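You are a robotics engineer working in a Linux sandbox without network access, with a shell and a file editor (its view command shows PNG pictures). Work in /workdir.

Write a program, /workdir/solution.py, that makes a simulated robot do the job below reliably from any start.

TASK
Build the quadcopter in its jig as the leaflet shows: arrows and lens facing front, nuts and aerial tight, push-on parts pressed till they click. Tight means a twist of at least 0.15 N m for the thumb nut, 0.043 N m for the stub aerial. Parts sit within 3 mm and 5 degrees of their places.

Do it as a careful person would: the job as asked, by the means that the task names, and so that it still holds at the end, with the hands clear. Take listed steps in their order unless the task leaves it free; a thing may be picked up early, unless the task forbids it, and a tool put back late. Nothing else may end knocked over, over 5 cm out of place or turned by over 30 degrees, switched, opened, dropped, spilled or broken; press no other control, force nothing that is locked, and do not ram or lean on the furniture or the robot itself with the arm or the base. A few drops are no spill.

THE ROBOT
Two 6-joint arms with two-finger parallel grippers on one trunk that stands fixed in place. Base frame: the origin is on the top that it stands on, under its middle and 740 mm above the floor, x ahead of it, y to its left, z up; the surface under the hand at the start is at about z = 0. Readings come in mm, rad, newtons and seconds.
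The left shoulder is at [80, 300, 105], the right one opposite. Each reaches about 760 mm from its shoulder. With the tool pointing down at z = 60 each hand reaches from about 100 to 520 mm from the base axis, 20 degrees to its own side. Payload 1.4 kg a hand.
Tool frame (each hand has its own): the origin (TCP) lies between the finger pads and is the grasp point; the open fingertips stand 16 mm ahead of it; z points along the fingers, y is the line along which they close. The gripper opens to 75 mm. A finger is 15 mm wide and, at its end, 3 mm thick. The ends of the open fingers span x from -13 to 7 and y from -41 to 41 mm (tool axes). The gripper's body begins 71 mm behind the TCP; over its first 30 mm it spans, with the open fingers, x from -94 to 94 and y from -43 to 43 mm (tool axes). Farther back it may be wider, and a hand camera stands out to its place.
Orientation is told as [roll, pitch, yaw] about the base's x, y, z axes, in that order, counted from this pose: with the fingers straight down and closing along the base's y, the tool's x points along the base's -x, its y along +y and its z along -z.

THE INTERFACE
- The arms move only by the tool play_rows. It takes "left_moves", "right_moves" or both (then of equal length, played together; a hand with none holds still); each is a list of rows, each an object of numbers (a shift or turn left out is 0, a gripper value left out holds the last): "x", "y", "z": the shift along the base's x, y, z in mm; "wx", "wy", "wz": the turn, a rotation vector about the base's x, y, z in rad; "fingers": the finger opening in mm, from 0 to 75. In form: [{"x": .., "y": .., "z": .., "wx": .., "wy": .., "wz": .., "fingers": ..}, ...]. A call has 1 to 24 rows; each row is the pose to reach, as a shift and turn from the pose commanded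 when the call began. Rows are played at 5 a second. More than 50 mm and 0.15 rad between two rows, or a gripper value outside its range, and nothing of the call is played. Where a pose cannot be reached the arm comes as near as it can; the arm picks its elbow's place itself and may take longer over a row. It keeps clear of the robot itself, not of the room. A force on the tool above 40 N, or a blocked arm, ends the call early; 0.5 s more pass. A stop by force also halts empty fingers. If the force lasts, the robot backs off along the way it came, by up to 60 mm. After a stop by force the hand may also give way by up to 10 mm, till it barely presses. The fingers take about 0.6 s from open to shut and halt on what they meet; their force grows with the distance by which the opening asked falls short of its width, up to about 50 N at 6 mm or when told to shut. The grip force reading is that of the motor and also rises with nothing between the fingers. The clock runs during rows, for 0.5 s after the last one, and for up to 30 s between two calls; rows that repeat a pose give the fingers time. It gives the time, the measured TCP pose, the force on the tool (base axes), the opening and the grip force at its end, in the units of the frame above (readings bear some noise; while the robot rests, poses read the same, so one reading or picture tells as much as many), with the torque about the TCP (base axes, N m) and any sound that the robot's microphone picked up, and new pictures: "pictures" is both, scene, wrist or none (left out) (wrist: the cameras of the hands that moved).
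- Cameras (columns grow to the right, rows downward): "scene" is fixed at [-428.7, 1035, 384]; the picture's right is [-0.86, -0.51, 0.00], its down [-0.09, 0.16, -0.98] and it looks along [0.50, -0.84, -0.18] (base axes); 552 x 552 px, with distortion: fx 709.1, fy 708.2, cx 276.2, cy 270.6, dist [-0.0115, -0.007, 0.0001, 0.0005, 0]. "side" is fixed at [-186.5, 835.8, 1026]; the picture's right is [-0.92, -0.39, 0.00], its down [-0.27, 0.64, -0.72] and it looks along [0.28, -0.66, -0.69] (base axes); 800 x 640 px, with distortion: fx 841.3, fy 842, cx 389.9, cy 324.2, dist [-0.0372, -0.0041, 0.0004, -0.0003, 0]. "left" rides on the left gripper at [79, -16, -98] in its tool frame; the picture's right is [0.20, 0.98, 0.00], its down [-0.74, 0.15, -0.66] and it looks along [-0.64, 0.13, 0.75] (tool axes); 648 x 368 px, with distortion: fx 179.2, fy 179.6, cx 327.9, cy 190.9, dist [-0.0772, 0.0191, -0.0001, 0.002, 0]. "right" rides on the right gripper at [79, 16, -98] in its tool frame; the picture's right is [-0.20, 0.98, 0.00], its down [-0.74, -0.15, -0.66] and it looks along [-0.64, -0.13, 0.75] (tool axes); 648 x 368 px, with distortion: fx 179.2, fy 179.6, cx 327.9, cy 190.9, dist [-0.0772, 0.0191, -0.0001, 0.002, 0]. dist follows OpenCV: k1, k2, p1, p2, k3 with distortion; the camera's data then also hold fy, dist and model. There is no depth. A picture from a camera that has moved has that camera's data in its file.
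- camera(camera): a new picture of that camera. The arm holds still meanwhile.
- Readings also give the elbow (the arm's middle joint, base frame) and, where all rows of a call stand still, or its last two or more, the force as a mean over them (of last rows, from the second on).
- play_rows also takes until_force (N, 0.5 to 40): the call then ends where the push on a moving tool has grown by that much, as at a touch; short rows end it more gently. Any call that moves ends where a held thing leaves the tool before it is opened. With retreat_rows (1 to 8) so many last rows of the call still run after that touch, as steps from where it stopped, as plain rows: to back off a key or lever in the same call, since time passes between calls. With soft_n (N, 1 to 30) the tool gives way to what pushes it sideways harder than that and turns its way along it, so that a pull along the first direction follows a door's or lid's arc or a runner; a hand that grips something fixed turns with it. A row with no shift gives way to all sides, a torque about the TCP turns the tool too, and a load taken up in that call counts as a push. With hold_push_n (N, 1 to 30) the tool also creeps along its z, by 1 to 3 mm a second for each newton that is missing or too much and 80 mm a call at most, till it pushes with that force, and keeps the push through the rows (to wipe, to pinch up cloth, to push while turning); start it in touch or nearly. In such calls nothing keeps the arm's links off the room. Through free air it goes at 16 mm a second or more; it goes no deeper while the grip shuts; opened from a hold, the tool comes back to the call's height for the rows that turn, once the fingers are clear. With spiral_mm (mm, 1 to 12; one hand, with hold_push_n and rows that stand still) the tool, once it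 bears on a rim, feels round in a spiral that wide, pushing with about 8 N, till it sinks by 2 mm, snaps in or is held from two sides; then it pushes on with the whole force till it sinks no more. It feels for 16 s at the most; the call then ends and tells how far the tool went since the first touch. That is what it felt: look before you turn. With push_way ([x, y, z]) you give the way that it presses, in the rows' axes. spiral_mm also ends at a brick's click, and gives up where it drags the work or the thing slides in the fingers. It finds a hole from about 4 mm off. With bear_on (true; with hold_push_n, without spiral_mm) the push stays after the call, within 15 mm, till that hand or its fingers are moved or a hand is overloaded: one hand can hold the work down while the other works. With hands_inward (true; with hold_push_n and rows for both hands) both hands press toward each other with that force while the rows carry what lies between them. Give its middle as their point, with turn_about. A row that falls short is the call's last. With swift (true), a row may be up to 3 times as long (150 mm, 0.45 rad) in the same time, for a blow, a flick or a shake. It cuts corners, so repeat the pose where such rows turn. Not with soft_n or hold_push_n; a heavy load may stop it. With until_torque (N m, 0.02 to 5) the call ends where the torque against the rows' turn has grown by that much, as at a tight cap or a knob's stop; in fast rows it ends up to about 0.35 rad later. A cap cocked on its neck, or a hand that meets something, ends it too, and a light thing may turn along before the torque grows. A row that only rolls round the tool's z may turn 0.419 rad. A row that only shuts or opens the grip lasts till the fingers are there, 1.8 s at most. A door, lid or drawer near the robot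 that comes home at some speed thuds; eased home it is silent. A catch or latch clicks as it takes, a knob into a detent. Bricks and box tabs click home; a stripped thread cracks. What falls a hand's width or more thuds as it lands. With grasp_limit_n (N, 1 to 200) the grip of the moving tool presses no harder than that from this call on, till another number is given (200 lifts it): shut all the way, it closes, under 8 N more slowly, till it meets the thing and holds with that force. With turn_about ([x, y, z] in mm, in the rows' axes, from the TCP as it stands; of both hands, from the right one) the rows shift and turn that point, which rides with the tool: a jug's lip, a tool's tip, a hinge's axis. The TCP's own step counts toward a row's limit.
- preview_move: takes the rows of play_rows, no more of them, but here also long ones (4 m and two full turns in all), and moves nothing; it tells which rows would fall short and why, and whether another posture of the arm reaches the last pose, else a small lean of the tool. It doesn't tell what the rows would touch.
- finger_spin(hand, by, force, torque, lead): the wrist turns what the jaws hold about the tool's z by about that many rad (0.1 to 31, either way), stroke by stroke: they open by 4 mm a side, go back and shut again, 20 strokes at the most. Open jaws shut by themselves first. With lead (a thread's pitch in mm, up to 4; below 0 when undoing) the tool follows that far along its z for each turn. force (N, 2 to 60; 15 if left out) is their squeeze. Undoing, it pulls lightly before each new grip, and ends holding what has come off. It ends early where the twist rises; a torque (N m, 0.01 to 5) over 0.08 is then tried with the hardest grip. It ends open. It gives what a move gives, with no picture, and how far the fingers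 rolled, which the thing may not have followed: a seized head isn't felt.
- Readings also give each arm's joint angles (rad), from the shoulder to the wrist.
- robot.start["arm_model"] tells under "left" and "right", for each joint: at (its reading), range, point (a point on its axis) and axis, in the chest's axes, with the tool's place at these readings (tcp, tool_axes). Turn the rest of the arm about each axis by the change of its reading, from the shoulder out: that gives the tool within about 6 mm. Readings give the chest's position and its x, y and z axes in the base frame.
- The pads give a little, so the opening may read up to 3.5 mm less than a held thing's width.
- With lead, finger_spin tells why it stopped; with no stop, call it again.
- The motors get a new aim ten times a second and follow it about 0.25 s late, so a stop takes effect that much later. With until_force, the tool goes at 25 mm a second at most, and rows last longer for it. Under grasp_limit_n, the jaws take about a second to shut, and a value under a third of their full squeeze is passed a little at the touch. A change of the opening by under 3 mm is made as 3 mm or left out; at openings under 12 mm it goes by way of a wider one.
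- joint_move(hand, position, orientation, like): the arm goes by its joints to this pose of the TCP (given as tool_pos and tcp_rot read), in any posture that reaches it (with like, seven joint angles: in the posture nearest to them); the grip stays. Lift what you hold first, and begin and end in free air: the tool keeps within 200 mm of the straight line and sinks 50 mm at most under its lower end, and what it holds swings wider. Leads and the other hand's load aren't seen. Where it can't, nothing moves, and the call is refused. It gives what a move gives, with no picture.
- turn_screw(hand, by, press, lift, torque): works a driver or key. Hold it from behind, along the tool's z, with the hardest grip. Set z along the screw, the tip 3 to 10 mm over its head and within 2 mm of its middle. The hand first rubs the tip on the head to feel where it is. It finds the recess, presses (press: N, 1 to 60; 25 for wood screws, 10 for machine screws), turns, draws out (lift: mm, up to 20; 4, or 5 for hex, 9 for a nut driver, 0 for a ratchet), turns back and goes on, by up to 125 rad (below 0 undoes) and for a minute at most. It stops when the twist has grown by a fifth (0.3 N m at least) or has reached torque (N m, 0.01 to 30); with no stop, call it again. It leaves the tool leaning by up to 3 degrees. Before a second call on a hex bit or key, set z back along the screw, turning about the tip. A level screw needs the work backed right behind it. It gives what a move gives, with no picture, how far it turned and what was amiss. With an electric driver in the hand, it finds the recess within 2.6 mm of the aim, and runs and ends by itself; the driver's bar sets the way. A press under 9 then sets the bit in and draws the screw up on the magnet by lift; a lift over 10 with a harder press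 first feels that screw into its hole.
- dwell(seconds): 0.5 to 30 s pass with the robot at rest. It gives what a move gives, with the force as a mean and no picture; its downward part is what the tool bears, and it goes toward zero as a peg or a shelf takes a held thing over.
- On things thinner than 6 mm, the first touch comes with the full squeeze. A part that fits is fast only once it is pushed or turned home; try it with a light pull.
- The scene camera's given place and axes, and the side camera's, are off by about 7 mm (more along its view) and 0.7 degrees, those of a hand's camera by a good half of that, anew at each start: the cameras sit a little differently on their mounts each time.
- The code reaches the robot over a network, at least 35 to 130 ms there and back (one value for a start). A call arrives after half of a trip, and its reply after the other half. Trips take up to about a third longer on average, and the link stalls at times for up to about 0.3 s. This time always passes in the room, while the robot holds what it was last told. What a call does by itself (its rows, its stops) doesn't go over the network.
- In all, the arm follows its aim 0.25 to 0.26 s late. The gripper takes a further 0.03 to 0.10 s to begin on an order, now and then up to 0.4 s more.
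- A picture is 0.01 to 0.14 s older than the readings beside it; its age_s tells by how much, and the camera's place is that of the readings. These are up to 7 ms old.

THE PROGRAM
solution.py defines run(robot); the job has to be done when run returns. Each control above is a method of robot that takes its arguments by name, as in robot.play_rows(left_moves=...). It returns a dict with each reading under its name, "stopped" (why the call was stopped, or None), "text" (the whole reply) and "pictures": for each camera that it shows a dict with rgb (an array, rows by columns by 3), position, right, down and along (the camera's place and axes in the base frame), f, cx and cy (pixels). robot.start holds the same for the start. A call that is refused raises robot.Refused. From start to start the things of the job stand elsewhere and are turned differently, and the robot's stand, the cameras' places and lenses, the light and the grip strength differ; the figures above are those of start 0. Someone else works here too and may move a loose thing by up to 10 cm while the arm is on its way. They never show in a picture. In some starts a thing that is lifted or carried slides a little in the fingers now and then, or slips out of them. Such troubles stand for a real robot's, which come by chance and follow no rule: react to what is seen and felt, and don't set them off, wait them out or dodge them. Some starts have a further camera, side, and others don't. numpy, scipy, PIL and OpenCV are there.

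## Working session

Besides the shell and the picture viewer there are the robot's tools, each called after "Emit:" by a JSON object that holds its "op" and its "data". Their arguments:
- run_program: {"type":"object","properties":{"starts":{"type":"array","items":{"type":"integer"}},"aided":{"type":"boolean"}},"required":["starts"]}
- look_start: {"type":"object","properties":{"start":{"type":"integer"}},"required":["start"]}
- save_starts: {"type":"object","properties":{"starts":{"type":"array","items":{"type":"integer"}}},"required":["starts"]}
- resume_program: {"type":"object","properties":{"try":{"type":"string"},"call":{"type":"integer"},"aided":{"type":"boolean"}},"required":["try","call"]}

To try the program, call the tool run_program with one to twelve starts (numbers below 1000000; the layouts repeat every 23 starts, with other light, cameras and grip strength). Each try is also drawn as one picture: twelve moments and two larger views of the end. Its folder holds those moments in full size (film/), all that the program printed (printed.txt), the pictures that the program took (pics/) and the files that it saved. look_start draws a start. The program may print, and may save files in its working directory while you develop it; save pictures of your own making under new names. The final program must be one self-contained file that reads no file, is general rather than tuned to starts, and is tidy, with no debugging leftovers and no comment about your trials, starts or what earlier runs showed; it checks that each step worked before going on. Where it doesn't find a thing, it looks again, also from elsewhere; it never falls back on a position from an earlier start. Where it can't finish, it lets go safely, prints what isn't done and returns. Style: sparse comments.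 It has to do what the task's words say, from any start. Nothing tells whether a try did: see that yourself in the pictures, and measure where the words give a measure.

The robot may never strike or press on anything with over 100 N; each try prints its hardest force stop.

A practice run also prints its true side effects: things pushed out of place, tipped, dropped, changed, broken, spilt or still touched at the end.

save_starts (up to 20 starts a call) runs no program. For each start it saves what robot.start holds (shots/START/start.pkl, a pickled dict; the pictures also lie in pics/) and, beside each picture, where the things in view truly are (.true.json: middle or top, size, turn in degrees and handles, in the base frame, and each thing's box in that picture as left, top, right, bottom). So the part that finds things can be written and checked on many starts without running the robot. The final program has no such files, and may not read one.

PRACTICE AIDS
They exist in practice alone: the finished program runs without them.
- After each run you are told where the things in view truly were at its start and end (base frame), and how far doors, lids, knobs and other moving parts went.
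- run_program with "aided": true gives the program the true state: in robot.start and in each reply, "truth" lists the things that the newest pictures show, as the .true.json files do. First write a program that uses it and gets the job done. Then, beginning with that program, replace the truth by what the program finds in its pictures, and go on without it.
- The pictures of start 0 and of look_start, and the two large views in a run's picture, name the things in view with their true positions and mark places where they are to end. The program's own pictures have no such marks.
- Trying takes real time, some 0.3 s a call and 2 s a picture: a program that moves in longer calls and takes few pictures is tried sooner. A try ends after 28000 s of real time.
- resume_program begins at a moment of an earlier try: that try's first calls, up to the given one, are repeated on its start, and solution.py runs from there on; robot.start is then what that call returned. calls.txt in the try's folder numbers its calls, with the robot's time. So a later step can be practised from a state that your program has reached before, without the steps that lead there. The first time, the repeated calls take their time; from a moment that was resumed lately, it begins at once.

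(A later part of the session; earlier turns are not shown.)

```bash
cd /workdir && cat src/e_room.py src/f_find.py src/g_hand.py
```

```text
# ---------------------------------------------------------------- room to move

FINGER_TIP = skin(finger_solids(0)[3:4], 3)
FINGER_ROOT = skin(finger_solids(0)[4:6], 11)
HAND = {side: skin([box((-94, 12), (-50, 50), (-160, -64), BLACK),
                    box((-21, 21), (-21, 21), (-24, 2), BLACK).moved(MOUNT[side]),
                    box((12, 70), (-15, 15), (-135, -100), BLACK)], 13) for side in SIDES}
LINKS = [(2, skin([box((-45, 260), (-38, 38), (-40, 95), BLACK)], 40)),
         (3, skin([box((-40, 100), (-36, 36), (-108, 35), BLACK)], 25))]
BULK = [(1, (0, 0, 60), 50), (1, (0, 0, 160), 45), (2, (0, 0, 10), 60), (2, (90, 0, 60), 42), (2, (170, 0, 60), 42),
        (3, (0, 0, 0), 50), (3, (55, 0, -70), 50), (5, (0, 0, -20), 50), (5, (0, 0, -100), 85),
        (5, (-120, 0, -60), 38), (5, (-44, 0, -150), 48)]


def finger_points(points, gap):
    one = points + [0, gap / 2, 0]
    return np.vstack([one, one * [1, -1, 1]])


def placed(T, points):
    """Points in many frames at once: (..., n, 3)."""
    return points @ np.swapaxes(T[..., :3, :3], -1, -2) + T[..., None, :3, 3]


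def bulk(frames):
    """Middles of the balls that stand for an arm."""
    return np.stack([placed(frames[..., k, :, :], np.array([at], float))[..., 0, :] for k, at, _ in BULK], -2)


def apart(frames, other):
    """The distance between two arms."""
    radii = np.array([r for *_, r in BULK])
    return (norm(bulk(frames)[..., None, :] - bulk(other)) - radii - radii[:, None]).min((-1, -2))


class Heights:
    """A map of how high things stand, a cell to the millimetre."""

    ORIGIN, SHAPE = np.array([-300, -800]), (1600, 1250)

    def __init__(self, ground=None, solids=()):
        self.map = np.zeros(self.SHAPE, np.float32) if ground is None else ground.copy()
        for points in sorted(solids, key=lambda p: p[:, 2].max()):
            cells = points[:, :2] - self.ORIGIN
            lo = np.maximum(cells.min(0).astype(int) - 1, 0)
            patch = self.map[lo[1]:int(cells[:, 1].max()) + 3, lo[0]:int(cells[:, 0].max()) + 3]
            if patch.size:
                outline = cv2.convexHull(np.round((cells - lo) * 8).astype(np.int32))
                mask = cv2.fillConvexPoly(np.zeros(patch.shape, np.uint8), outline, 1, shift=3)
                np.maximum(patch, mask * np.float32(points[:, 2].max()), out=patch)
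        self.wider = {0: self.map}

    @classmethod
    def cells(cls):
        return np.meshgrid(np.arange(cls.SHAPE[1]) + cls.ORIGIN[0], np.arange(cls.SHAPE[0]) + cls.ORIGIN[1])

    @classmethod
    def lookup(cls, values, points):
        i = np.clip((points[..., 1] - cls.ORIGIN[1] + 0.5).astype(int), 0, cls.SHAPE[0] - 1)
        j = np.clip((points[..., 0] - cls.ORIGIN[0] + 0.5).astype(int), 0, cls.SHAPE[1] - 1)
        return values[i, j]

    def above(self, points, margin):
        """The points' heights over whatever stands within margin of them."""
        if margin not in self.wider:
            grown = self.map
            for k in range(margin):
                grown = cv2.dilate(grown, cv2.getStructuringElement(cv2.MORPH_RECT if k % 2 else cv2.MORPH_CROSS, (3, 3)))
            self.wider[margin] = grown
        return points[..., 2] - self.lookup(self.wider[margin], points)

    def room(self, side, frames, gap, extra=0, load=None):
        """By how much an arm with these link frames clears everything; extra widens the margins."""
        tool = frames[..., -1, :, :] @ FLANGE
        body = np.vstack([finger_points(FINGER_ROOT, gap), HAND[side]])
        tips = finger_points(FINGER_TIP, gap) if load is None else np.vstack([finger_points(FINGER_TIP, gap), load])
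        room = np.minimum(self.above(placed(tool, tips[::3] if extra > 4 else tips), 2 + extra).min(-1),
                          self.above(placed(tool, body), 6 + extra).min(-1) - 3)
        for k, points in LINKS:
            room = np.minimum(room, self.above(placed(frames[..., k, :, :], points), 6 + extra).min(-1) - 10)
        return room


# ---------------------------------------------------------------- finding things in a picture

def tones(rgb):
    """Brightness and two colour ratios, on a logarithmic scale."""
    log = np.log(np.maximum(rgb, 0) + 12)
    return np.stack([log.mean(-1), log[..., 0] - log[..., 1], log[..., 2] - log[..., 1]], -1)


def likeness(seen, wanted, slack=0.33):
    """How well (0 to 1) tones match, allowing for shade and sheen."""
    d, depth = seen - wanted, norm(wanted[..., 1:])
    way = unit(wanted[..., 1:] + 1e-6)
    along, across = (d[..., 1:] * way).sum(-1), d[..., 1] * way[..., 1] - d[..., 2] * way[..., 0]
    return np.exp(-0.5 * ((d[..., 0] / slack) ** 2 + (along / (0.05 + 0.3 * depth)) ** 2
                          + (across / (0.05 + 0.13 * depth)) ** 2))


def grid(lo, hi, step):
    return np.stack(np.meshgrid(np.arange(lo[0], hi[0], step), np.arange(lo[1], hi[1], step)), -1)


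def even_out(view, on_table, table_colour):
    """Scales the picture so that the table has its usual colour everywhere; on_table marks every fourth pixel."""
    small = cv2.resize(view.raw, on_table.shape[::-1], interpolation=cv2.INTER_AREA)
    d = tones(small) - tones(table_colour)
    plain = on_table & (norm(d[..., 1:]) < 0.06) & (abs(d[..., 0]) < 0.6)
    usual = np.median(d[plain, 0]) if plain.sum() > 100 else 0
    shade = cv2.medianBlur(np.uint8(128 + 200 * np.where(plain, d[..., 0], usual)), 25)
    light = np.exp(cv2.resize(cv2.blur(np.float32(shade), (9, 9)), tuple(view.size)) / 200 - 0.64)
    view.image = np.float32(view.raw * (TABLE / table_colour) / light[..., None])
    view.tones = np.float32(tones(cv2.GaussianBlur(view.image, (0, 0), 0.7)))
    d = view.tones - tones(TABLE)
    view.bare = np.float32(np.exp(-0.5 * ((d[..., 0] / np.where(d[..., 0] > 0, 0.14, 0.2)) ** 2
                                          + (norm(d[..., 1:]) / 0.04) ** 2)))


def blots(view, colour, mask=True):
    """Patches of a colour within the mask: middle and area in pixels."""
    colour = np.array(colour, float)
    like = np.max([likeness(view.tones, np.float32(tones(c))) for c in (colour, 0.68 * colour, 0.6 * colour + 0.3 * colour.mean())], 0)
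    found = np.uint8((like * (1 - view.bare) > 0.45) & mask)
    found = cv2.morphologyEx(found, cv2.MORPH_CLOSE, np.ones((3, 3)))
    _, _, stats, middles = cv2.connectedComponentsWithStats(found)
    return [(m, a) for m, a in zip(middles[1:], stats[1:, cv2.CC_STAT_AREA]) if a >= 12]


class Look:
    """What a body would look like in a view, on a thinned-out set of pixels."""

    def __init__(self, view, body, pixels=500, others=()):
        uv = view.project(apply(body.T, body.model.corners))
        lo, hi = np.clip(uv.min(0) - 3, -60, view.size), np.clip(uv.max(0) + 4, 1, view.size + 60)
        step = max(1.0, np.sqrt(np.prod(np.maximum(hi - lo, 1)) / pixels))
        uv = grid(lo, np.maximum(hi, lo + 1), step)
        which, solid, depth, colour = view.trace([body, *others], view.rays(uv))
        own = (which == 0).reshape(uv.shape[:2])
        self.whole = (view.trace([body], view.rays(uv))[0] == 0).sum() if others else own.sum()
        self.uv, self.wanted, self.solid = uv[own], tones(colour[which == 0]), solid[which == 0]
        self.area = (step * depth[which == 0].mean() / view.focal[0]) ** 2 if own.any() else 0.0

    def scores(self, view, shifts):
        """Per shift and pixel: 1 where the picture shows the body, below 0 where it shows bare table."""
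        uv = self.uv + shifts[:, None]
        like, bare = likeness(view.sample(uv, view.tones), self.wanted), view.sample(uv, view.bare)
        return (like * (1 - bare) - (1 - like) * (0.1 + 0.6 * bare)) * view.inside(uv, 0)


def resting(kind, rest, at, turn):
    return pose([at[0], at[1], 0], rz(turn)) @ kind.rests[rest]


def guesses(view, kind, rest, middle, reach):
    """Poses in which a part would account for a patch of colour, the likeliest first."""
    T = kind.rests[rest]
    key = apply(T, kind.key_middle)
    at = view.on_plane(middle, key[2])[0]
    span = 2 * PI / (kind.fold or 1) if rest == 0 else 2 * PI
    turns = [0] if not kind.fold and abs(T[2, 2]) > 0.9 else np.arange(0, span - 0.01, 5 * DEG if kind.radius > 40 else 15 * DEG)
    shifts = grid((-reach, -reach), (reach + 0.1, reach + 0.1), reach / 3).reshape(-1, 2)
    found = []
    for turn in turns:
        body = Body(kind.model, resting(kind, rest, at - rz(turn) @ key, turn))
        look = Look(view, body)
        if len(look.uv) > 5:
            total = look.scores(view, shifts).sum(1) * look.area
            found.append((total.max(), turn, shifted(body.T, view.on_plane(middle + shifts[total.argmax()], key[2])[0] - at)))
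    kept = []
    for total, turn, T in sorted(found, key=lambda f: -f[0]):
        if total > 0.8 * max(f[0] for f in found) and all(abs(wrap(turn - t, span)) > 0.7 for t, _ in kept):
            kept.append((turn, T))
    return [T for _, T in kept[:4]]


class Part(Body):
    """state is loose, held or fitted; rest tells in which of its kind's ways a loose part lies."""

    def __init__(self, kind, T, rest=0):
        super().__init__(kind.model, T)
        self.kind, self.rest, self.state = kind, rest, 'loose'

    def middle(self):
        return apply(self.T, self.kind.middle)

    def looks_right(self):
        return self.shown > 0.5 and self.match > 0.1 and self.support > 0.45 and self.support + self.match > 0.85


def backdrop(bodies, around, within=170):
    return [Body(b.model, b.T, tracked=False) for b in bodies if norm(b.T[:3, 3] - around) < within]


def refit(view, part, others, shift=4, coarse=0):
    """A loose part as this view has it, judged."""
    seen = Part(part.kind, part.T, part.rest)
    seen.spread = spread_of((shift, shift, 0.02), (0.02, 0.02, 8))
    others = backdrop(others, part.T[:3, 3])
    fit([view], [seen, *others], (4, 2.5, 1.5), coarse)
    judge(view, seen, others)
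    return seen


def explain(view, middle, area, kinds, others, any_rest=False):
    """The part that best accounts for a patch of colour, or None."""
    found = []
    for kind in kinds:
        scale = view.focal[0] / norm(view.on_plane(middle, 10)[0] - view.T[:3, 3])
        if 0.2 < area / scale ** 2 / kind.key_area < 4.5:
            for rest in range(len(kind.rests)) if any_rest else kind.usual:
                found += [refit(view, Part(kind, T, rest), others)
                          for T in guesses(view, kind, rest, middle, max(3, 0.3 * scale * kind.radius))]
    return max(found, key=lambda part: part.merit, default=None)


def judge(view, body, others=()):
    """Leaves in the body the share of its area that looks right (match) and that area in square mm (merit)."""
    look = Look(view, body, 2500, view.with_riders(list(others)))
    scores = look.scores(view, np.zeros((1, 2)))[0]
    body.match = scores.mean() if len(scores) > 5 else 0.0
    body.shown = len(scores) and view.inside(look.uv, 0).mean() * len(scores) / look.whole
    body.merit = scores.sum() * look.area * (0.3 + body.support)


def find_jig(view):
    """The jig in a view whose pose is only roughly known, or None."""
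    best = None
    for middle, area in blots(view, YELLOW):
        at = view.on_plane(middle, DECK)[0]
        if not 40 < area * (norm(at - view.T[:3, 3]) / view.focal[0]) ** 2 < 1500 or norm((at[:2] - [300, 0]) / [170, 220]) > 1:
            continue
        for T in guesses(view, JIG, 0, middle, 9):
            rough = Body(JIG.model, T)
            judge(view, rough)
            for farther in (0, -0.07, 0.07) if rough.match > 0.1 else ():
                body = Body(JIG.model, shifted(T, farther * (at - view.T[:3, 3])), spread_of(15, 4))
                fit([view], [body], (10, 7, 5, 4, 3, 2))
                if body.extent > 500 and body.support > (best.support if best else 0.45):
                    best = body
    return best


# ---------------------------------------------------------------- one arm

BAND = np.array([0.15, 0.27, 0.2, 0.17, 0.17, 0.15]) * DEG
ROW_KEYS = ('x', 'y', 'z', 'wx', 'wy', 'wz')


class Fault(Exception):
    """A step went wrong."""


class Hand:
    """An arm with its gripper and camera.

    q is what the joints read and aim what they were last told; friction keeps the two up to BAND apart.
    load is the part in the fingers and grip its pose in the camera's frame.
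    """

    def __init__(self, robot, side, calibration):
        self.robot, self.side, self.cal = robot, side, calibration
        self.q = self.load = self.grip = None
        self.lag, self.finger_fits, self.table_colours = 0.0, [], []
        self.read(robot.start)
        self.aim = self.q

    def read(self, reply):
        turn = Rotation.from_euler('xyz', reply[self.side + '_tcp_rot']).as_matrix() @ DOWN
        q = joints(self.side, pose(reply[self.side + '_tool_pos'], turn))
        if self.q is not None:
            self.lag = np.clip(self.lag + (q[0] - self.q[0]) / (0.08 * DEG), -1, 1)
        self.q, self.reply = q, reply
        self.gap, self.force = reply[self.side + '_finger_gap'], np.array(reply[self.side + '_force'])

    def frames(self, q=None):
        return self.cal.frames(self.side, self.q if q is None else q, self.lag)

    def tool(self, q=None):
        return self.frames(q)[..., -1, :, :] @ FLANGE

    def camera(self):
        return self.tool() @ self.cal.mount(self.side)

    def readings(self, T):
        return self.cal.readings(self.side, T, self.lag)

    def play(self, aims, fingers=None, look=False, **how):
        """Plays joint aims as rows and tells why they were stopped, if they were."""
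        for k in range(0, len(aims), 16):
            start = forward(self.side, self.aim)
            rows = [dict(zip(ROW_KEYS, gap_between(T, start).tolist())) for T in forward(self.side, aims[k:k + 16])]
            if fingers is not None:
                rows[0]['fingers'] = float(fingers)
            self.read(self.robot.play_rows(**{self.side + '_moves': rows}, pictures='wrist' if look else 'none', **how))
            if self.reply['stopped'] or 'hold_push_n' in how:
                self.aim = self.q
                return self.reply['stopped']
            self.aim = aims[k:k + 16][-1]
        return None

    def sweep(self, q, stride=40):
        """Goes straight through joint space, easing in and out."""
        lead = np.where(abs(q - self.q) > 0.3 * DEG, np.sign(q - self.q) * BAND, self.aim - self.q)
        T = forward(self.side, np.linspace(self.aim, q + lead, 21))
        moves, turns = norm(np.diff(T[:, :3, 3], axis=0)), norm(norm(np.diff(T[:, :3, :3], axis=0))) / np.sqrt(2)
        steps = np.r_[0.4, np.ones(int(20 * max(moves.max() / stride, turns.max() / 0.125))), 0.6, 0.25, 0.06]
        aims = self.aim + (steps.cumsum() / steps.sum())[:, None] * (q + lead - self.aim)
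        stopped = self.play(aims)
        if stopped or abs(self.q - q).max() > 2.5 * DEG:
            self.aim = self.q
            raise Fault(f'the {self.side} arm was held up on its way')
        self.aim = self.aim + 0.4 * (self.q - q)

    def line(self, T, stride=10, **how):
        """Goes in a straight line to a true pose."""
        here = self.tool()
        step = gap_between(T, here)
        n = int(max(norm(step[:3]) / stride, norm(step[3:]) / 0.1)) + 1
        q = self.readings(np.array([nudged(here, step * k / n) for k in range(n + 1)]))
        if slack(q).min() < 0:
            raise Fault(f'the {self.side} arm cannot reach there')
        way, lead = q[-1] - q[0], self.aim - self.q
        lead = np.where(abs(way) > 0.07 * DEG, np.sign(way) * np.maximum(np.sign(way) * lead, 0.8 * BAND), lead)
        return self.play(q[1:] + np.clip(lead, -3 * BAND, 3 * BAND), **how)

    def settle(self, T, within=0.6, tries=5):
        """Takes out what friction has left between the tool and a pose."""
        for _ in range(tries):
            miss = gap_between(T, self.tool())
            if norm(miss[:3]) < within and norm(miss[3:]) < within * DEG:
                break
            self.line(T)

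    def picture(self):
        self.play(self.aim[None], look=True)
        view = View(self.reply['pictures'][self.side], self.camera())
        view.side, view.q, view.lag, view.gap = self.side, self.q, self.lag, self.gap
        return view

    def find_mount(self, view):
        """Places the camera on the gripper by where it sees the open fingers."""
        seen, fingers = copy.copy(view), Body(gripper_model(round(self.gap)), np.eye(4))
        seen.T, seen.spread, seen.riders = MOUNT[self.side], spread_of(2.6, 0.4), []
        fit([seen], [fingers], (7, 4, 2.5))
        if fingers.support > 0.55:
            self.finger_fits.append(gap_between(seen.T, MOUNT[self.side]))
            self.cal.set_mount(self.side, np.median(self.finger_fits, 0), seen.doubt)
```

```bash
cd /workdir && cat src/h_cell.py
```

```text
# ---------------------------------------------------------------- the workplace

GAZES = np.array([rz(a) @ ry(-p) @ rx(s) @ DOWN for a in np.arange(24) * PI / 12
                  for p in (-0.35, -0.15, 0, 0.15, 0.3, 0.45, 0.65) for s in (-0.4, -0.2, 0, 0.2, 0.4)])
PARKED = np.array([0, -0.25, 1.8, 1.4, PI / 2, 0])
SIGHT = unit(np.array([0, -0.42, 1]))
FLOOR_GRID = grid((-60, -720), (860, 680), 4)


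def best_run(gains, places):
    """The ends of the stretch with the largest sum, and that sum."""
    total = np.r_[0, gains.cumsum()]
    end = (total - np.minimum.accumulate(total)).argmax()
    start = total[:end + 1].argmin()
    edges = np.r_[places - 2, places[-1] + 2]
    return edges[start], edges[end], total[end] - total[start]


class Cell:
    """The two arms, what they have found, and their ways through it."""

    def __init__(self, robot):
        self.cal = Calibration()
        self.hands = [Hand(robot, side, self.cal) for side in SIDES]
        self.jig, self.parts, self.views, self.surveyed = None, [], [], False
        self.table, self.table_turn = np.array([[-20., -425.], [735., 340.]]), 0.0
        self.leaflet, self.measured = (455, -330, 330), False
        self.lay_ground()

    def other(self, hand):
        return self.hands[1 - self.hands.index(hand)]

    def off_table(self, points):
        """Distances beyond the table's front, right, back and left edges."""
        local = points[..., :2] @ rz(self.table_turn)[:2, :2]
        return np.concatenate([self.table[0] - local, local - self.table[1]], -1)

    def lay_ground(self):
        """The heights of all that never moves. Walls stand at the back and right, other work lies on the left."""
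        x, y = Heights.cells()
        beyond = self.off_table(np.stack([x, y], -1))
        ground = 70. * (beyond[..., 3] > 20) + 230. * (beyond[..., 3] > 110) * self.measured
        ground += 900. * ((beyond[..., 1:3] > 0).any(-1) | (np.hypot(x, y) < 55))
        ground += 170. * (np.hypot(x - 60, abs(y) - 300) < 55) + 5. * ((abs(x - 55) < 45) & (abs(abs(y) - 300) < 108))
        foot, right, left = self.leaflet
        u, v = beyond[..., 2] + self.table[1, 0], beyond[..., 3] + self.table[1, 1]
        ground = np.maximum(ground, np.clip((u - foot) * 1.6 + 6, 0, 265) * ((v > right - 4) & (v < left + 4)))
        self.ground = np.float32(ground)
        self.remap()

    def heights_without(self, part):
        return Heights(self.ground, [apply(b.T, s.points) for b in self.standing(part) for s in b.model.solids])

    def remap(self):
        """Until the parts are known, anything may stand on the table."""
        self.heights = self.heights_without(None) if self.surveyed else Heights(np.maximum(self.ground, 62))

    def room(self, hand, q, extra=10):
        frames = hand.frames(q)
        load = None if hand.load is None else apply(self.cal.mount(hand.side) @ hand.grip, hand.load.kind.skin)
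        return np.minimum(self.heights.room(hand.side, frames, hand.gap, extra, load),
                          apart(frames, self.other(hand).frames()) + 5)

    def clear_way(self, hand, a, b, extra=10, least=6):
        return self.room(hand, np.linspace(a, b, int(abs(b - a).max() / 0.025) + 3), extra).min() > least

    def ways_out(self, hand, q):
        """This posture, and those above it or nearer the shoulder to which the way from it is clear."""
        T = hand.tool(q)
        inward = unit((SHOULDER[hand.side] - T[:3, 3]) * [1, 1, 0])
        steps = (20, 0), (45, 0), (30, 25), (55, 45), (100, 0), (90, 70), (160, 40), (130, 140)
        found = hand.readings(np.array([shifted(T, up * UP + back * inward) for up, back in steps]))
        least = min(4, self.room(hand, q, 2) - 1)
        return [q] + [way for way in found[slack(found) > 0.02] if self.clear_way(hand, q, way, 2, least)]

    def route(self, hand, q):
        if slack(q) < 0:
            return None
        starts, ends = self.ways_out(hand, hand.q), self.ways_out(hand, q)
        pairs = sorted(itertools.product(range(len(starts)), range(len(ends))), key=sum)
        for via in ([], [PARKED]):
            for i, j in pairs:
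                way = [starts[i], *via, ends[j]]
                if all(self.clear_way(hand, a, b) for a, b in zip(way, way[1:])):
                    return way[i == 0:] + [q] * (j > 0)
        return None

    def park(self, hand):
        if abs(hand.q - PARKED).max() > 0.15:
            self.travel(hand, PARKED, False)

    def travel(self, hand, q, make_way=True):
        if make_way:
            self.park(self.other(hand))
        way = self.route(hand, q)
        if way is None:
            raise Fault(f'the {hand.side} arm has no free way')
        for step in way:
            hand.sweep(step)

    # ------------------------------------------------------------ looking

    def viewpoints(self, hand, target, distances):
        """Postures that look at a point, with how slanted the view is and the distance."""
        mount = self.cal.mount(hand.side)
        ray = mount[:3, :3] @ SIGHT
        T = np.array([pose(target - R @ (mount[:3, 3] + d * ray), R) for R in GAZES for d in distances])
        q, slant = hand.readings(T), np.arccos(-T[:, 2, :3] @ ray)
        good = np.flatnonzero((slack(q) > 0.1) & (q[:, 2] < 2.5) & (slant < 1.0))
        good = good[self.room(hand, q[good], 16) > 18] if len(good) else good
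        return q[good], slant[good], np.tile(distances, len(GAZES))[good]

    def look_from(self, hand, postures, cost):
        """A picture from the cheapest of the postures that the arm can get to."""
        for k in np.argsort(cost)[:6]:
            if self.route(hand, postures[k]):
                self.travel(hand, postures[k])
                return self.look(hand)
        return None

    def look_at(self, hand, target, distance=250, slant=0.0):
        self.park(self.other(hand))
        q, slants, distances = self.viewpoints(hand, target, distance * np.array([0.85, 1, 1.15, 1.35]))
        return self.look_from(hand, q, 1.5 * (slants - slant) ** 2 + abs(distances - distance) / 150
                              + 0.1 * abs(q - hand.q).max(1, initial=0))

    def look(self, hand):
        view = hand.picture()
        self.place_view(view)
        self.tone(hand, view)
        return view

    def place_view(self, view):
        mount = self.cal.mount(view.side)
        view.T = self.cal.tool(view.side, view.q, view.lag) @ mount
        view.riders = [(gripper_model(round(view.gap)), inv(mount))]

    def on_table(self, spots):
        return (self.off_table(spots).max(-1) < 3) & (Heights.lookup(self.ground, spots) < 10)

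    def tone(self, hand, view):
        """Evens out a picture's colours and marks where loose parts could show."""
        pixels = grid((1.5, 1.5), view.size, 4)
        shape, spots = pixels.shape[:2], view.on_plane(pixels, 0)
        unhidden = view.trace(view.with_riders([]), view.rays(pixels))[0] < 0
        free = unhidden & self.on_table(spots)
        likely = free | unhidden & self.on_table(view.on_plane(pixels, 30))
        view.free = cv2.resize(np.uint8(likely.reshape(shape)), tuple(view.size), interpolation=cv2.INTER_NEAREST) > 0
        if self.jig:
            free &= abs(apply(inv(self.jig.T), spots)[:, :2]).max(1) > 99
        free = free.reshape(shape)
        small = cv2.resize(view.raw, free.shape[::-1], interpolation=cv2.INTER_AREA)[free]
        if len(small) > 300:
            blueness = tones(small) @ [0, -1, 1]
            hand.table_colours.append(np.median(small[blueness > np.percentile(blueness, 85) - 0.1], 0))
        even_out(view, free, np.median(hand.table_colours or [TABLE], 0))

    def measure_table(self):
        """Finds the table's edges and the leaflet's foot from where the pictures show bare table."""
        spots = np.concatenate([FLOOR_GRID, 0 * FLOOR_GRID[..., :1]], -1)
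        votes = 0
        for view in self.views:
            self.place_view(view)
            local = apply(inv(view.T), spots)
            uv = view.pixels(local)
            tone = view.sample(uv, view.tones) - tones(TABLE)
            votes += ((norm(tone[..., 1:]) < 0.055) & (abs(tone[..., 0]) < 0.55) & view.inside(uv, 2)
                      & (local[..., 2] > 0.35 * norm(local)) & (norm(local) < 750))
        us, vs, best = FLOOR_GRID[0, :, 0], FLOOR_GRID[:, 0, 1], None
        for turn in np.arange(-6, 6.1, 0.5) * DEG:
            cells = np.float32((FLOOR_GRID @ rz(-turn)[:2, :2] - FLOOR_GRID[0, 0]) / 4)
            bare = cv2.remap(np.float32(votes >= 2), cells, None, cv2.INTER_LINEAR)
            right, left, across = best_run(bare[:, (us > 120) & (us < 480)].mean(1) - 0.3, vs)
            _, back, along = best_run(bare[(vs > right) & (vs < left)].mean(0) - 0.2, us)
            if best is None or across + along > best[0]:
                best = across + along, turn, bare, right, left, back
        _, self.table_turn, bare, right, left, back = best
        self.table, self.measured = np.array([[-20, right], [back, left]]), True
        u, v = self.jig.T[:2, 3] @ rz(self.table_turn)[:2, :2]
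        foot = best_run(np.where(us > u + 104, 0.5 - bare[abs(vs - v) < 130].mean(0), -1), us)[0]
        strip = 0.35 - bare[:, (us > foot + 6) & (us < foot + 50)].mean(1)
        self.leaflet = (foot, *best_run(np.where(abs(vs - v) < 300, strip, -1), vs)[:2])
        self.lay_ground()

    def survey(self, shift=0):
        """Pictures of the whole table."""
        spots = grid((130 + shift / 2, self.table[0, 1] + 110 + shift), self.table[1] - 60, 230)
        spots = np.c_[spots.reshape(-1, 2), np.zeros(spots[..., 0].size)] @ rz(-self.table_turn)
        spots = spots[(Heights.lookup(self.ground, spots) < 60) & (norm(spots - self.jig.T[:3, 3]) > 70)]
        views = []
        for hand, sign in zip(self.hands, (1, -1)):
            own = spots[sign * spots[:, 1] > 0]
            for spot in own[np.argsort(np.arctan2(*(own - SHOULDER[hand.side])[:, 1::-1].T))]:
                views.append(self.look_at(hand, spot))
        return [view for view in views if view]

    def sight_jig(self, view):
        """Finds the jig in a view and learns the arm's errors from it."""
        seen = None
        if self.jig and any(s[0] == view.side for s in self.cal.sightings):
            seen = Body(self.jig.model, self.jig.T, spread_of(8, 3))
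            fit([view], [seen], (6, 4, 3, 2), coarse=12)
        if seen is None or seen.support < 0.58:
            seen = find_jig(view)
        if seen is None or seen.support < 0.5 or seen.extent < 450:
            return False
        if self.jig is None:
            self.jig = Body(JIG.model, resting(JIG, 0, seen.T[:2, 3], heading(seen.T)))
            self.jig.anchor = self.jig.T, spread_of((100, 100, 0.01), (0.01, 0.01, 30))
        self.cal.add(view, self.jig, seen.T, 4 * seen.doubt + spread_of(0.35, 0.1))
        self.cal.solve(3)
        return True

    def calibrate(self, hand):
        """Looks at the jig from postures that differ as much as can be."""
        self.park(self.other(hand))
        been, sighted = [], 0
        for _ in range(16):
            centre = self.jig.T[:3, 3] if self.jig else np.array([360., 0, 0])
            q, slant, _ = self.viewpoints(hand, centre + 15 * UP, np.array([205, 250, 310] if sighted > 1 else [260, 300]))
            novelty = np.min([norm((q - b) * [1.5, 2, 2, 1.5, 1.5, 0.7]) for b in been], 0) if been else 0
            view = self.look_from(hand, q, (0.8 if sighted > 1 else 3) * slant ** 2 - novelty)
            been.append(hand.q)
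            if view is not None:
                hand.find_mount(view)
                self.place_view(view)
                self.views.append(view)
                sighted += self.sight_jig(view)
            if sighted >= 7:
                return
        raise Fault(f'the {hand.side} camera has not found the jig')

    # ------------------------------------------------------------ finding the parts

    def standing(self, but=None):
        return [self.jig] + [part for part in self.parts if part.state != 'held' and part is not but]

    def missing(self, kind):
        return kind.count - sum(part.kind is kind for part in self.parts)

    def second_looks(self, part, views):
        """The part as the nearest views that take it in have it."""
        near = [(norm(part.middle() - view.T[:3, 3]), k) for k, view in enumerate(views)
                if view.inside(view.project(part.middle()), 12)]
        looks = []
        for distance, k in sorted(near):
            if distance < 430 and len(looks) < 4:
                seen = refit(views[k], part, self.standing(part), 6, 4)
                looks += [(views[k], seen)] * int(seen.shown > 0.75)
        return looks

    def find_parts(self, views, any_rest=False):
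        """Adds the parts that are missing, as far as the views show them."""
        for key in dict.fromkeys(kind.key for kind in KINDS):
            kinds = [kind for kind in KINDS if kind.key == key]
            if not any(map(self.missing, kinds)):
                continue
            seeds = [(norm(view.on_plane(middle, 10)[0] - view.T[:3, 3]), view, middle, area)
                     for view in views for middle, area in blots(view, key, view.free)]
            tried = []
            for distance, view, middle, area in sorted(seeds, key=lambda seed: seed[0]):
                at = view.on_plane(middle, 10)[0]
                patch = view.rays(middle + grid((-2, -2), (3, 3), 2))
                if distance > 480 or not any(map(self.missing, kinds)):
                    break
                if sum(norm(at - t) < 15 for t in tried) > 3 or (view.trace(self.standing(), patch)[0] >= 0).any():
                    continue
                part = explain(view, middle, area, kinds, self.standing(), any_rest)
                tried += [at] * (part is not None)
                if part and self.missing(part.kind) and part.looks_right() and self.on_table(part.middle()):
                    looks = [(v, seen) for v, seen in self.second_looks(part, views) if v is not view]
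                    if not looks or np.mean([seen.looks_right() for _, seen in looks]) > 0.3:
                        self.parts.append(part)
                        self.learn_from(part, [(view, part)] + looks)

    def learn_from(self, part, looks):
        """Uses the lines of sight to a loose part to learn the arms' errors away from the jig."""
        part.mark = Body(part.model, part.T)
        part.mark.anchor = part.T, spread_of((50, 50, 0.2), (0.1, 0.1, 40))
        for view, seen in looks:
            if seen.looks_right():
                ray = unit(seen.T[:3, 3] - view.T[:3, 3])
                doubt = spread_of(0.9, 20)
                doubt[:3, :3] += 12 ** 2 * np.outer(ray, ray)
                self.cal.add(view, part.mark, seen.T, doubt)

    def take_stock(self):
        """Learns the arms' errors, the table and the parts."""
        for hand in self.hands:
            self.park(hand)
        for hand in self.hands:
            self.calibrate(hand)
            self.park(hand)
            self.views.append(self.look(hand))
        for shift in (0, 115, -50):
            self.measure_table()
            self.views += self.survey(shift)
            self.measure_table()
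            for view in self.views:
                self.tone(self.hands[SIDES.index(view.side)], view)
            self.find_parts(self.views, any_rest=shift < 0)
            self.cal.solve(3)
            for part in self.parts:
                part.T = resting(part.kind, part.rest, part.mark.T[:2, 3] + (part.middle() - part.T[:3, 3])[:2],
                                 heading(part.T @ inv(part.kind.rests[part.rest])))
            if not any(map(self.missing, KINDS)):
                break
        self.jig.anchor = self.jig.T, spread_of(0.01, 0.01)
        self.surveyed, self.views = True, []
        self.remap()
```

```bash
cd /workdir && cat src/i_plan.py src/j_goals.py dev/common.py dev/lib.py dev/mk.sh dev/e4.py /tmp/p.py dev/tools.py
```

```text
# ---------------------------------------------------------------- planning grasps

Hold = collections.namedtuple('Hold', 'point axis width depth floor for_fitting', defaults=[True])
Leg = collections.namedtuple('Leg', 'cost hand hold grasp source target rest last')
ALONG_X, ALONG_Y = (1, 0, 0), (0, 1, 0)
HOLDS = {ARM: [Hold((-62, 0, 4.2), ALONG_Y, 16.2, 4, 0.3), Hold((0, 0, 15), ALONG_Y, 23.4, 8, 5, False)],
         BOARD: [Hold((0, 0, 10.5), axis, 27, 7, 4) for axis in (ALONG_X, ALONG_Y)],
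         NUT: [Hold((0, 0, 14.3), ALONG_Y, 25, 7, 5)],
         CONTROLLER: [Hold((0, 0, 6.5), axis, 32, 6, 1.2) for axis in (ALONG_X, ALONG_Y)],
         DOME: [Hold((0, 0, 20), ALONG_Y, 55, 10, 8)],
         BATTERY: [Hold((0, 0, 18), ALONG_X, 29, 7, 10), Hold((0, 0, 18), ALONG_Y, 56, 7, 10)],
         NOSE: [Hold((0, 0, 15), ALONG_Y, 21.9, 7, 7.5)],
         PUCK: [Hold((0, 0, 28.5), ALONG_Y, 25.8, 7, 10)],
         AERIAL: [Hold((0, 0, 32), ALONG_Y, 12.7, 9, 10)],
         TEAL_PROP: [Hold((0, 0, 10), ALONG_Y, 12, 6, 4)]}
HOLDS[ORANGE_PROP] = HOLDS[TEAL_PROP]
HOVER, FINGER_END, WIDER_TO_TAKE, WIDER_TO_LEAVE, REGRASP_COST = 32, 15.8, 14, 8, 4


@functools.cache
def grasps(kind, rest, hold):
    """Tool poses in the part's frame by which it can be taken from the table."""
    T, found = kind.rests[rest], []
    point, axis = apply(T, hold.point), T[:3, :3] @ hold.axis
    tilts = np.arange(-36, 37, 9) if rest == 0 else np.r_[-52:-25:4, -14, 0, 14, 28:53:4]
    for y, tilt in itertools.product((axis, -axis) if abs(axis[2]) < 0.2 else (), tilts * DEG):
        z = unit(y * y[2] - UP)
        R = np.c_[np.cross(y, z), y, z] @ ry(tilt)
        depth = min(hold.depth, (point[2] - (hold.floor if rest == 0 else 0.7) - 6.2 * abs(np.sin(tilt))) / np.cos(tilt))
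        if depth > 1:
            found.append(inv(T) @ pose(point + (depth - FINGER_END) * R[:, 2], R))
    return np.array(found).reshape(-1, 4, 4)


def twins(kind, T):
    """The poses in which a part looks as it does at T."""
    n = kind.fold or (24 if abs(T[2, 2]) > 0.9 else 1)
    return np.array([T @ pose(R=rz(2 * PI * k / n)) for k in range(n)])


class Planner:
    """Finds the cheapest way to bring a part to its goal, if need be by putting it down and taking it anew."""

    def __init__(self, cell, part):
        self.cell, self.part = cell, part
        self.heights = cell.heights_without(part)

    def costs(self, hand, poses, grasp, gap, lean):
        """For each grasp (rows) and pose of the part: how awkward it is to hold it there."""
        tools = poses @ grasp[:, None]
        q = hand.readings(tools)
        ease = np.minimum(slack(q), slack(hand.readings(pose(HOVER * UP) @ tools)))
        cost, good = np.full(ease.shape, np.inf), ease > 0.035
        if good.any():
            frames = hand.frames(q[good])
            tight, roomy = (self.heights.room(hand.side, frames, min(gap, 75), extra) > -0.2 for extra in (0, 4))
            tight &= apart(frames, self.cell.other(hand).frames(PARKED)) > 8
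            cost[good] = np.where(tight, 0.06 / ease[good] + 1.5 * ~roomy + lean * (1 + tools[good][:, 2, 2]), np.inf)
        return cost

    def stations(self):
        """Free places on the table, spread over where the arms work best."""
        spots = np.c_[grid((130, -400), (420, 401), 10).reshape(-1, 2), np.zeros(29 * 81)]
        x, y = Heights.cells()
        bare = (self.heights.map < 2) & (self.cell.off_table(np.stack([x, y], -1)).max(-1) < 0)
        free = Heights.lookup(cv2.distanceTransform(np.uint8(bare), cv2.DIST_L2, 3), spots) - self.part.kind.radius
        chosen = []
        for wish in (170, 0), (200, 70), (200, -70), (150, 0), (320, 210), (320, -210), (260, 0):
            merit = np.where(free > 14, np.minimum(free, 45) - 0.4 * norm(spots[:, :2] - wish), -np.inf)
            if np.isfinite(merit.max()):
                chosen.append(spots[merit.argmax()])
                free = np.where(norm(spots - chosen[-1]) < 35, 0, free)
        kind, rest = self.part.kind, self.part.rest
        rests = {0, rest} | {k for k, T in enumerate(kind.rests) if self.part.T[2, 2] < -0.5 and abs(T[2, 2]) < 0.6}
        return [(r, twins(kind, resting(kind, r, at, turn))) for r in rests for at in chosen
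                for turn in np.arange(0, 2 * PI, PI / 6)[:12 // len(twins(kind, kind.rests[r])) or 1]]

    def search(self, goal, stations, fitting_cost):
        kind = self.part.kind
        states = [(self.part.rest, twins(kind, self.part.T))] + stations
        poses, owner = np.concatenate([s[1] for s in states]), np.repeat(range(len(states)), [len(s[1]) for s in states])
        rest_of, ends, moves = np.array([s[0] for s in states])[owner], twins(kind, goal), []
        for hand, rest, hold in itertools.product(self.cell.hands, set(rest_of), HOLDS[kind]):
            grasp = grasps(kind, rest, hold)
            if len(grasp):
                there = self.costs(hand, poses, grasp, hold.width + WIDER_TO_TAKE, 8)
                fitting = self.costs(hand, ends, grasp, hold.width + WIDER_TO_LEAVE, 16) + fitting_cost(hand, ends @ grasp[:, None])
                moves.append((hand, hold, grasp, np.where(rest_of == rest, there, np.inf), np.where(owner > 0, there, np.inf),
                              fitting if hold.for_fitting else fitting + np.inf))
        to_go, best = np.full(len(states), np.inf), None
        for _ in range(4 if stations else 1):
            for hand, hold, grasp, take, leave, fitting in moves:
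                onward = np.c_[fitting, leave + to_go[owner] + REGRASP_COST]
                total = take + onward.min(1)[:, None]
                np.minimum.at(to_go, owner, total.min(0))
                g, k = np.unravel_index(np.where(owner == 0, total, np.inf).argmin(), total.shape)
                if total[g, k] < (best.cost if best else np.inf):
                    end = onward[g].argmin()
                    best = Leg(total[g, k], hand, hold, grasp[g], poses[k], np.r_[ends, poses][end],
                               np.r_[[0] * len(ends), rest_of][end], end < len(ends))
        return best

    def first_leg(self, goal, fitting_cost, direct=False):
        leg = self.search(goal, [], fitting_cost)
        return leg if direct or leg and leg.cost < REGRASP_COST + 1.5 else self.search(goal, self.stations(), fitting_cost)


# ---------------------------------------------------------------- the leaflet

def seat(x, y, z, turn=0.0):
    return pose((x, y, DECK + z), rz(turn))


ARM_SEATS = [seat(80 * a, 80 * b, 0, np.arctan2(b, a)) for a, b in CORNERS]
STEPS = ([(ARM, T) for T in ARM_SEATS] + [(BOARD, seat(0, 0, 4.2))]
         + [(NUT, seat(34 * a, 34 * b, 6.7)) for a, b in CORNERS]
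         + [(CONTROLLER, seat(0, 0, 17.4)), (DOME, seat(0, 0, 6.7)), (BATTERY, seat(69.1, 0, 0)), (NOSE, seat(-63, 0, 0)),
            (PUCK, seat(0, 60, 0)), (AERIAL, seat(0, -60, 6.4))]
         + [(ORANGE_PROP if a == b else TEAL_PROP, T @ pose(20.8 * UP)) for (a, b), T in zip(CORNERS, ARM_SEATS)])


import pickle,time,os,sys,traceback
np.set_printoptions(precision=2,suppress=True,linewidth=170)
def slim(v):
    v=copy.copy(v); v.raw=np.uint8(v.raw); v.riders=[]
    for k in ('image','tones','bare','free'): v.__dict__.pop(k,None)
    return v.__dict__
import types,io
SOL=types.ModuleType('sol'); sys.modules['sol']=SOL
for _n,_v in list(globals().items()):
    if isinstance(_v,type) and _v.__module__==__name__ or _n in ('Hold','Leg'): _v.__module__='sol'; setattr(SOL,_n,_v)
SHARED={k.name:k for k in KINDS+[JIG]}; SHARED.update({'m '+k.name:k.model for k in KINDS+[JIG]})
class Counted:
    def __init__(s,robot,n=0): s.robot,s.n,s.start,s.Refused=robot,n,robot.start,robot.Refused
    def __getattr__(s,name):
        def call(**k):
            r=getattr(s.robot,name)(**k); s.n+=1; s.last=r; return r
        return call
def save_state(c,robot,tag):
    class P(pickle.Pickler):
        def persistent_id(s,o):
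            if o is robot: return 'robot'
            if isinstance(o,Heights) or o is c.ground or any(o is h.reply for h in c.hands): return 'none'
            if isinstance(o,(Kind,Model)):
                for n,v in SHARED.items():
                    if v is o: return n
    with open('ck_%d_%s.pkl'%(robot.n,tag),'wb') as f: P(f).dump(c)
def load_state(path,robot):
    class U(pickle.Unpickler):
        def persistent_load(s,n): return robot if n=='robot' else None if n=='none' else SHARED[n]
    c=U(open(path,'rb')).load(); c.lay_ground()
    if robot:
        for h in c.hands: h.read(robot.start)
    return c
def resume(robot,folder,n):
    import glob
    robot=Counted(robot,n); return load_state(glob.glob('/workdir/runs/%s/ck_%d_*.pkl'%(folder,n))[0],robot),robot
import glob as _g
for f in sorted(_g.glob('/workdir/src/[a-y]_*.py'))+['/workdir/dev/tools.py']: exec(compile(open(f).read(),f,'exec'))
def toolT(e,h): return pose(e[h+'_tool_pos'],Rotation.from_euler('xyz',e[h+'_tcp_rot']).as_matrix()@DOWN)
class NoRobot:
    start=pickle.load(open('/workdir/shots/0/start.pkl','rb'))
def load_cell(path):
    D=pickle.load(open(path,'rb')); c=Cell(NoRobot()); c.cal.errors=D['errors']; c.jig=Body(JIG.model,D['jig']); c.lay_ground()
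    for d in D['views']:
        v=object.__new__(View); v.__dict__=dict({'gap':75},**d); v.raw=np.float32(v.raw); c.place_view(v); c.tone(c.hands[SIDES.index(v.side)],v); c.views.append(v)
    return c,D
def truth(s):
    th={}
    for f in glob.glob(f'/workdir/shots/{s%23}/pics/*.true.json'):
        for x in json.load(open(f))['things']: th[(x['name'],tuple(x['centre']))]=x
    return list(th.values())
def load_measured(path):
    c,D=load_cell(path); c.measure_table()
    for v in c.views: c.tone(c.hands[SIDES.index(v.side)],v)
    return c,D
def load_layout(s):
    D=pickle.load(open(f'/workdir/dev/layout{s}.pkl','rb')); c=Cell(NoRobot()); c.cal.errors=D['errors']; c.jig=Body(JIG.model,D['jig'])
    c.table,c.table_turn,c.leaflet=D['table']; c.measured=c.surveyed=True
    K={k.name:k for k in KINDS}; c.parts=[Part(K[n],T,r) for n,r,T in D['parts']]
    for h in c.hands: h.q=h.aim=PARKED
    c.lay_ground(); return c
#!/bin/bash
cd /workdir; cat src/[a-y]_*.py dev/common.py "$@" > solution.py; python -m py_compile solution.py
def run(robot):
    c,robot=resume(robot,'012_start0',71)
    for h,spots in zip(c.hands,([],[(230,-100),(380,-330),(330,-240)])):
        s=1 if h.side=='left' else -1
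        for P,z in [(np.r_[p,0],0) for p in spots]+[(apply(c.jig.T,[-15,s*25,0]),30),(apply(c.jig.T,[-80,s*45,0]),8)]:
            try:
                T=pose(P+(z+15.8)*UP,rz(s*0.7)@DOWN); h.play(h.aim[None],fingers=0); h.play(h.aim[None])
                c.travel(h,h.readings(shifted(T,25*UP))); h.settle(shifted(T,8*UP)); f0=h.force; out=[]
                for k in range(2):
                    st=h.line(shifted(T,-14*UP),stride=2,until_force=4); out+=[bool(st),(h.tool()[:3,3]-T[:3,3]).round(1),h.force-f0]
                    h.line(shifted(T,8*UP)); h.settle(shifted(T,8*UP))
                print(h.side,P[:2].round(),z,*out)
                h.line(shifted(T,30*UP))
            except Fault as e: print(e)
    print(st)
    for h in c.hands: c.park(h); h.play(h.aim[None],fingers=45)
    rng=np.random.default_rng(0); Q=[]; h=c.hands[0]
    while len(Q)<260:
        r,a=rng.uniform(60,170),rng.uniform(-1.8,1.8); o=SHOULDER['left'] if len(Q)<180 else np.array([20,0,0])
        T=pose(o+[r*np.cos(a),r*np.sin(a),rng.uniform(17,30)],rot(rng.normal(size=3)*[.35,.35,0])@rz(rng.uniform(-PI,PI))@DOWN); q=joints('left',T)
        if slack(q)<0.03 or T[2,2]>-0.7: continue
        far=joints('left',shifted(T,unit((T[:3,3]-o)*[1,1,0])*110+30*UP))
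        if slack(far)<0.02: continue
        qs=np.vstack([np.linspace(h.aim,far,9)[1:],np.linspace(far,q,17)[1:]]); st=forward('left',h.aim)
        try: r=robot.preview_move(left_moves=[dict(zip(ROW_KEYS,gap_between(X,st).tolist())) for X in forward('left',qs)]); Q.append((qs,r['text']))
        except robot.Refused as e: Q.append((qs,'refused '+str(e)))
    pickle.dump(Q,open('q.pkl','wb'))
exec(open('dev/lib.py').read())
def upright(hand,tools):
    return np.where(tools[...,2,2]<-0.999,0,np.inf)
for s in map(int,sys.argv[1:]):
    c=load_layout(s); t0=time.time(); out=[]
    for kind,T in STEPS:
        goal=c.jig.T@T; fc=upright if kind in (NUT,AERIAL) else (lambda h,t:0)
        cand=[p for p in c.parts if p.kind is kind and p.state=='loose']
        if not cand: continue
        legs=[(Planner(c,p).first_leg(goal,fc,True),p) for p in cand]; leg,p=min(legs,key=lambda l:l[0].cost if l[0] else 99); txt=kind.name.split()[-1][:4]+':'
        for k in range(5):
            leg=Planner(c,p).first_leg(goal,fc)
            if leg is None: txt+='NONE%s'%p.T[:2,3].round(); break
            tl=lambda T:round(np.arccos(min(1,-(T@leg.grasp)[2,2]))/DEG)
            txt+=leg.hand.side[0]+('%d'%tl(leg.source) if tl(leg.source)==tl(leg.target) else '%d/%d'%(tl(leg.source),tl(leg.target)))+('b' if not leg.hold.for_fitting else ''); p.T,p.rest=leg.target,leg.rest
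            if k==0: c0=leg.cost
            if leg.last: txt+='(%.0f)'%c0; break
        p.state='fitted'; p.T=goal; out.append(txt)
    print(s,'%.0fs'%(time.time()-t0),' '.join(out))
import pickle,json,glob,sys,time,os
np.set_printoptions(precision=2,suppress=True,linewidth=170)
def draw(view,e,scale=3,crop=None,gamma=0.8,pad=15):
    uv=e.uv if e is not None else np.zeros((0,2))
    if crop is None:
        if len(uv)==0: crop=(0,0,648,368)
        else:
            lo=np.maximum(uv.min(0)-pad,0).astype(int); hi=np.minimum(uv.max(0)+pad,view.size).astype(int); crop=(*lo,*hi)
    x0,y0,x1,y1=crop
    im=(255*np.clip(view.image[y0:y1,x0:x1]/255,0,1)**gamma).astype(np.uint8)
    im=cv2.resize(im,None,fx=scale,fy=scale,interpolation=cv2.INTER_CUBIC)
    for k,p in enumerate(uv):
        q=(p-[x0,y0]+0.5)*scale-0.5
        good=hasattr(e,'miss') and e.score[k]>0.25 and abs(e.miss[k])<0.8
        cv2.circle(im,(int(q[0]*8),int(q[1]*8)),6,(0,255,0) if good else (255,0,255),-1,cv2.LINE_AA,3)
    return im[:,:,::-1].copy()
def montage(ims,cols,name='a',labels=None):
    h=max(i.shape[0] for i in ims); w=max(i.shape[1] for i in ims)
    W=np.zeros((((len(ims)+cols-1)//cols)*h,cols*w,3),np.uint8)
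    for i,im in enumerate(ims):
        im=im.copy()
        if labels: cv2.putText(im,str(labels[i]),(3,12),0,0.42,(0,255,255),1)
        W[i//cols*h:i//cols*h+im.shape[0],i%cols*w:i%cols*w+im.shape[1]]=im
    cv2.imwrite('/workdir/pics/%s.png'%name,W)
def rectify(c,o,a,b,ra,rb,S,grid=10,gamma=0.7):
    A=np.arange(ra[0],ra[1],1/S*np.sign(ra[1]-ra[0])); B=np.arange(rb[0],rb[1],1/S*np.sign(rb[1]-rb[0]))
    P=np.array(o)+A[None,:,None]*np.array(a)+B[:,None,None]*np.array(b)
    uv=c.project(P).astype(np.float32)
    im=cv2.remap(c.image,uv[...,0],uv[...,1],cv2.INTER_CUBIC)
    im=(255*np.clip(im/255.,0,1)**gamma).astype(np.uint8)
    if grid:
        for v in range(int(np.ceil(min(ra)/grid))*grid,int(max(ra))+1,grid):
            x=int(abs(v-ra[0])*S); cv2.putText(im,str(v),(x-6,10),0,0.3,(255,255,0),1)
            for w in range(int(np.ceil(min(rb)/grid))*grid,int(max(rb))+1,grid):
                y=int(abs(w-rb[0])*S)
                if x<im.shape[1] and y<im.shape[0]: im[y:y+2,x:x+2]=(0,255,255)
        for w in range(int(np.ceil(min(rb)/grid))*grid,int(max(rb))+1,grid): cv2.putText(im,str(w),(0,int(abs(w-rb[0])*S)+3),0,0.3,(255,255,0),1)
    return im[:,:,::-1].copy()
def fit_dims(make,D,keys,groups,reach=2,rounds=3,sig=3.0,verbose=True):
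    """groups: list of (views,bodies); bodies[0] uses the model being measured."""
    D0=dict(D)
    for rd in range(rounds):
        M=Model(make(D))
        dP=[]
        for k in keys:
            D2=dict(D); D2[k]+=0.01
            c=np.vstack([s.points for s in make(D2)])
            dP.append((c[M.first]*(1-M.share[:,None])+c[M.second]*M.share[:,None]-M.points)/0.01)
        dP=np.array(dP)
        Hs=np.eye(len(keys))/sig**2; gs=np.array([D0[k]-D[k] for k in keys])/sig**2
        sup=[]
        for views,bodies in groups:
            bodies[0].model=M
            free=[i for i in views+bodies if i.spread is not None]
            for i in free:
                if not hasattr(i,'T0'): i.T0=i.T
            es=fit(views,bodies,(reach,reach))
            sup.append(bodies[0].support)
            n=6*len(free); H=np.zeros((n+len(keys),)*2); g=np.zeros(n+len(keys))
            sl={id(i):slice(6*k,6*k+6) for k,i in enumerate(free)}
            for i in free:
                info=np.linalg.inv(i.spread); H[sl[id(i)],sl[id(i)]]+=info; g[sl[id(i)]]+=info@gap_between(i.T0,i.T)
            for v,e in zip(views,es):
                r,world,slope=e.residuals(v,bodies); J=np.zeros((len(r),len(g)))
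                if v.spread is not None: J[:,sl[id(v)]]=-np.c_[slope,np.cross(world-v.T[:3,3],slope)]
                for b,body in enumerate(bodies):
                    m=e.body==b
                    if body.spread is not None: J[m,sl[id(body)]]=np.c_[slope[m],np.cross(world[m]-body.T[:3,3],slope[m])]
                m=e.body==0
                J[m,n:]=np.einsum('kni,ni->nk',dP[:,e.index[m]],slope[m]@bodies[0].T[:3,:3])
                w=e.weight*e.score/(1+(r/(0.6*reach))**2)**2
                H+=J.T@(J*w[:,None]); g+=J.T@(w*r)
            if n:
                X=np.linalg.solve(H[:n,:n],H[:n,n:]); Hs+=H[n:,n:]-H[n:,:n]@X; gs+=g[n:]-X.T@g[:n]
            else: Hs+=H; gs+=g
        st=np.linalg.solve(Hs,gs)
        for k,s in zip(keys,st): D[k]+=float(np.clip(1.3*s,-2,2))
        if verbose: print('round',rd,'support %.3f'%np.mean(sup),'maxstep %.2f'%abs(st).max())
    sd=np.sqrt(np.diag(np.linalg.inv(Hs)))
    print(', '.join('%s=%.2f%s'%(k,D[k],'' if s<0.15 else '(%.1f)'%s) for k,s in zip(keys,sd)))
    return D
def colours(groups):
    acc={}
    for views,bodies in groups:
        for v in views:
            uv=v.project(apply(bodies[0].T,bodies[0].model.corners)); lo=np.maximum(uv.min(0),2); hi=np.minimum(uv.max(0),v.size-3)
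            if (hi<=lo).any(): continue
            g=np.stack(np.meshgrid(np.arange(lo[0],hi[0]),np.arange(lo[1],hi[1])),-1)
            wh,so,de,col=v.trace(v.with_riders(bodies),v.rays(g.reshape(-1,2)))
            im=v.sample(g.reshape(-1,2))
            key=np.where(wh==0,so,-1).reshape(g.shape[:2]).astype(np.float32)
            core=(cv2.erode(key,np.ones((3,3)))==cv2.dilate(key,np.ones((3,3)))).ravel()&(wh==0)
            for s in np.unique(so[core]):
                m=core&(so==s); c0=bodies[0].model.colours[s]; sh=col[m].sum(1)/c0.sum()
                for nm,mm in (('top',sh>0.9),('side',sh<0.75)):
                    if mm.sum()>2: acc.setdefault((tuple(int(x) for x in c0),nm),[]).append(np.median(im[m][mm],0))
    for k in sorted(acc): print(k,len(acc[k]),np.median(acc[k],0).round(),np.percentile(np.mean(acc[k],1),[10,90]).round())
```

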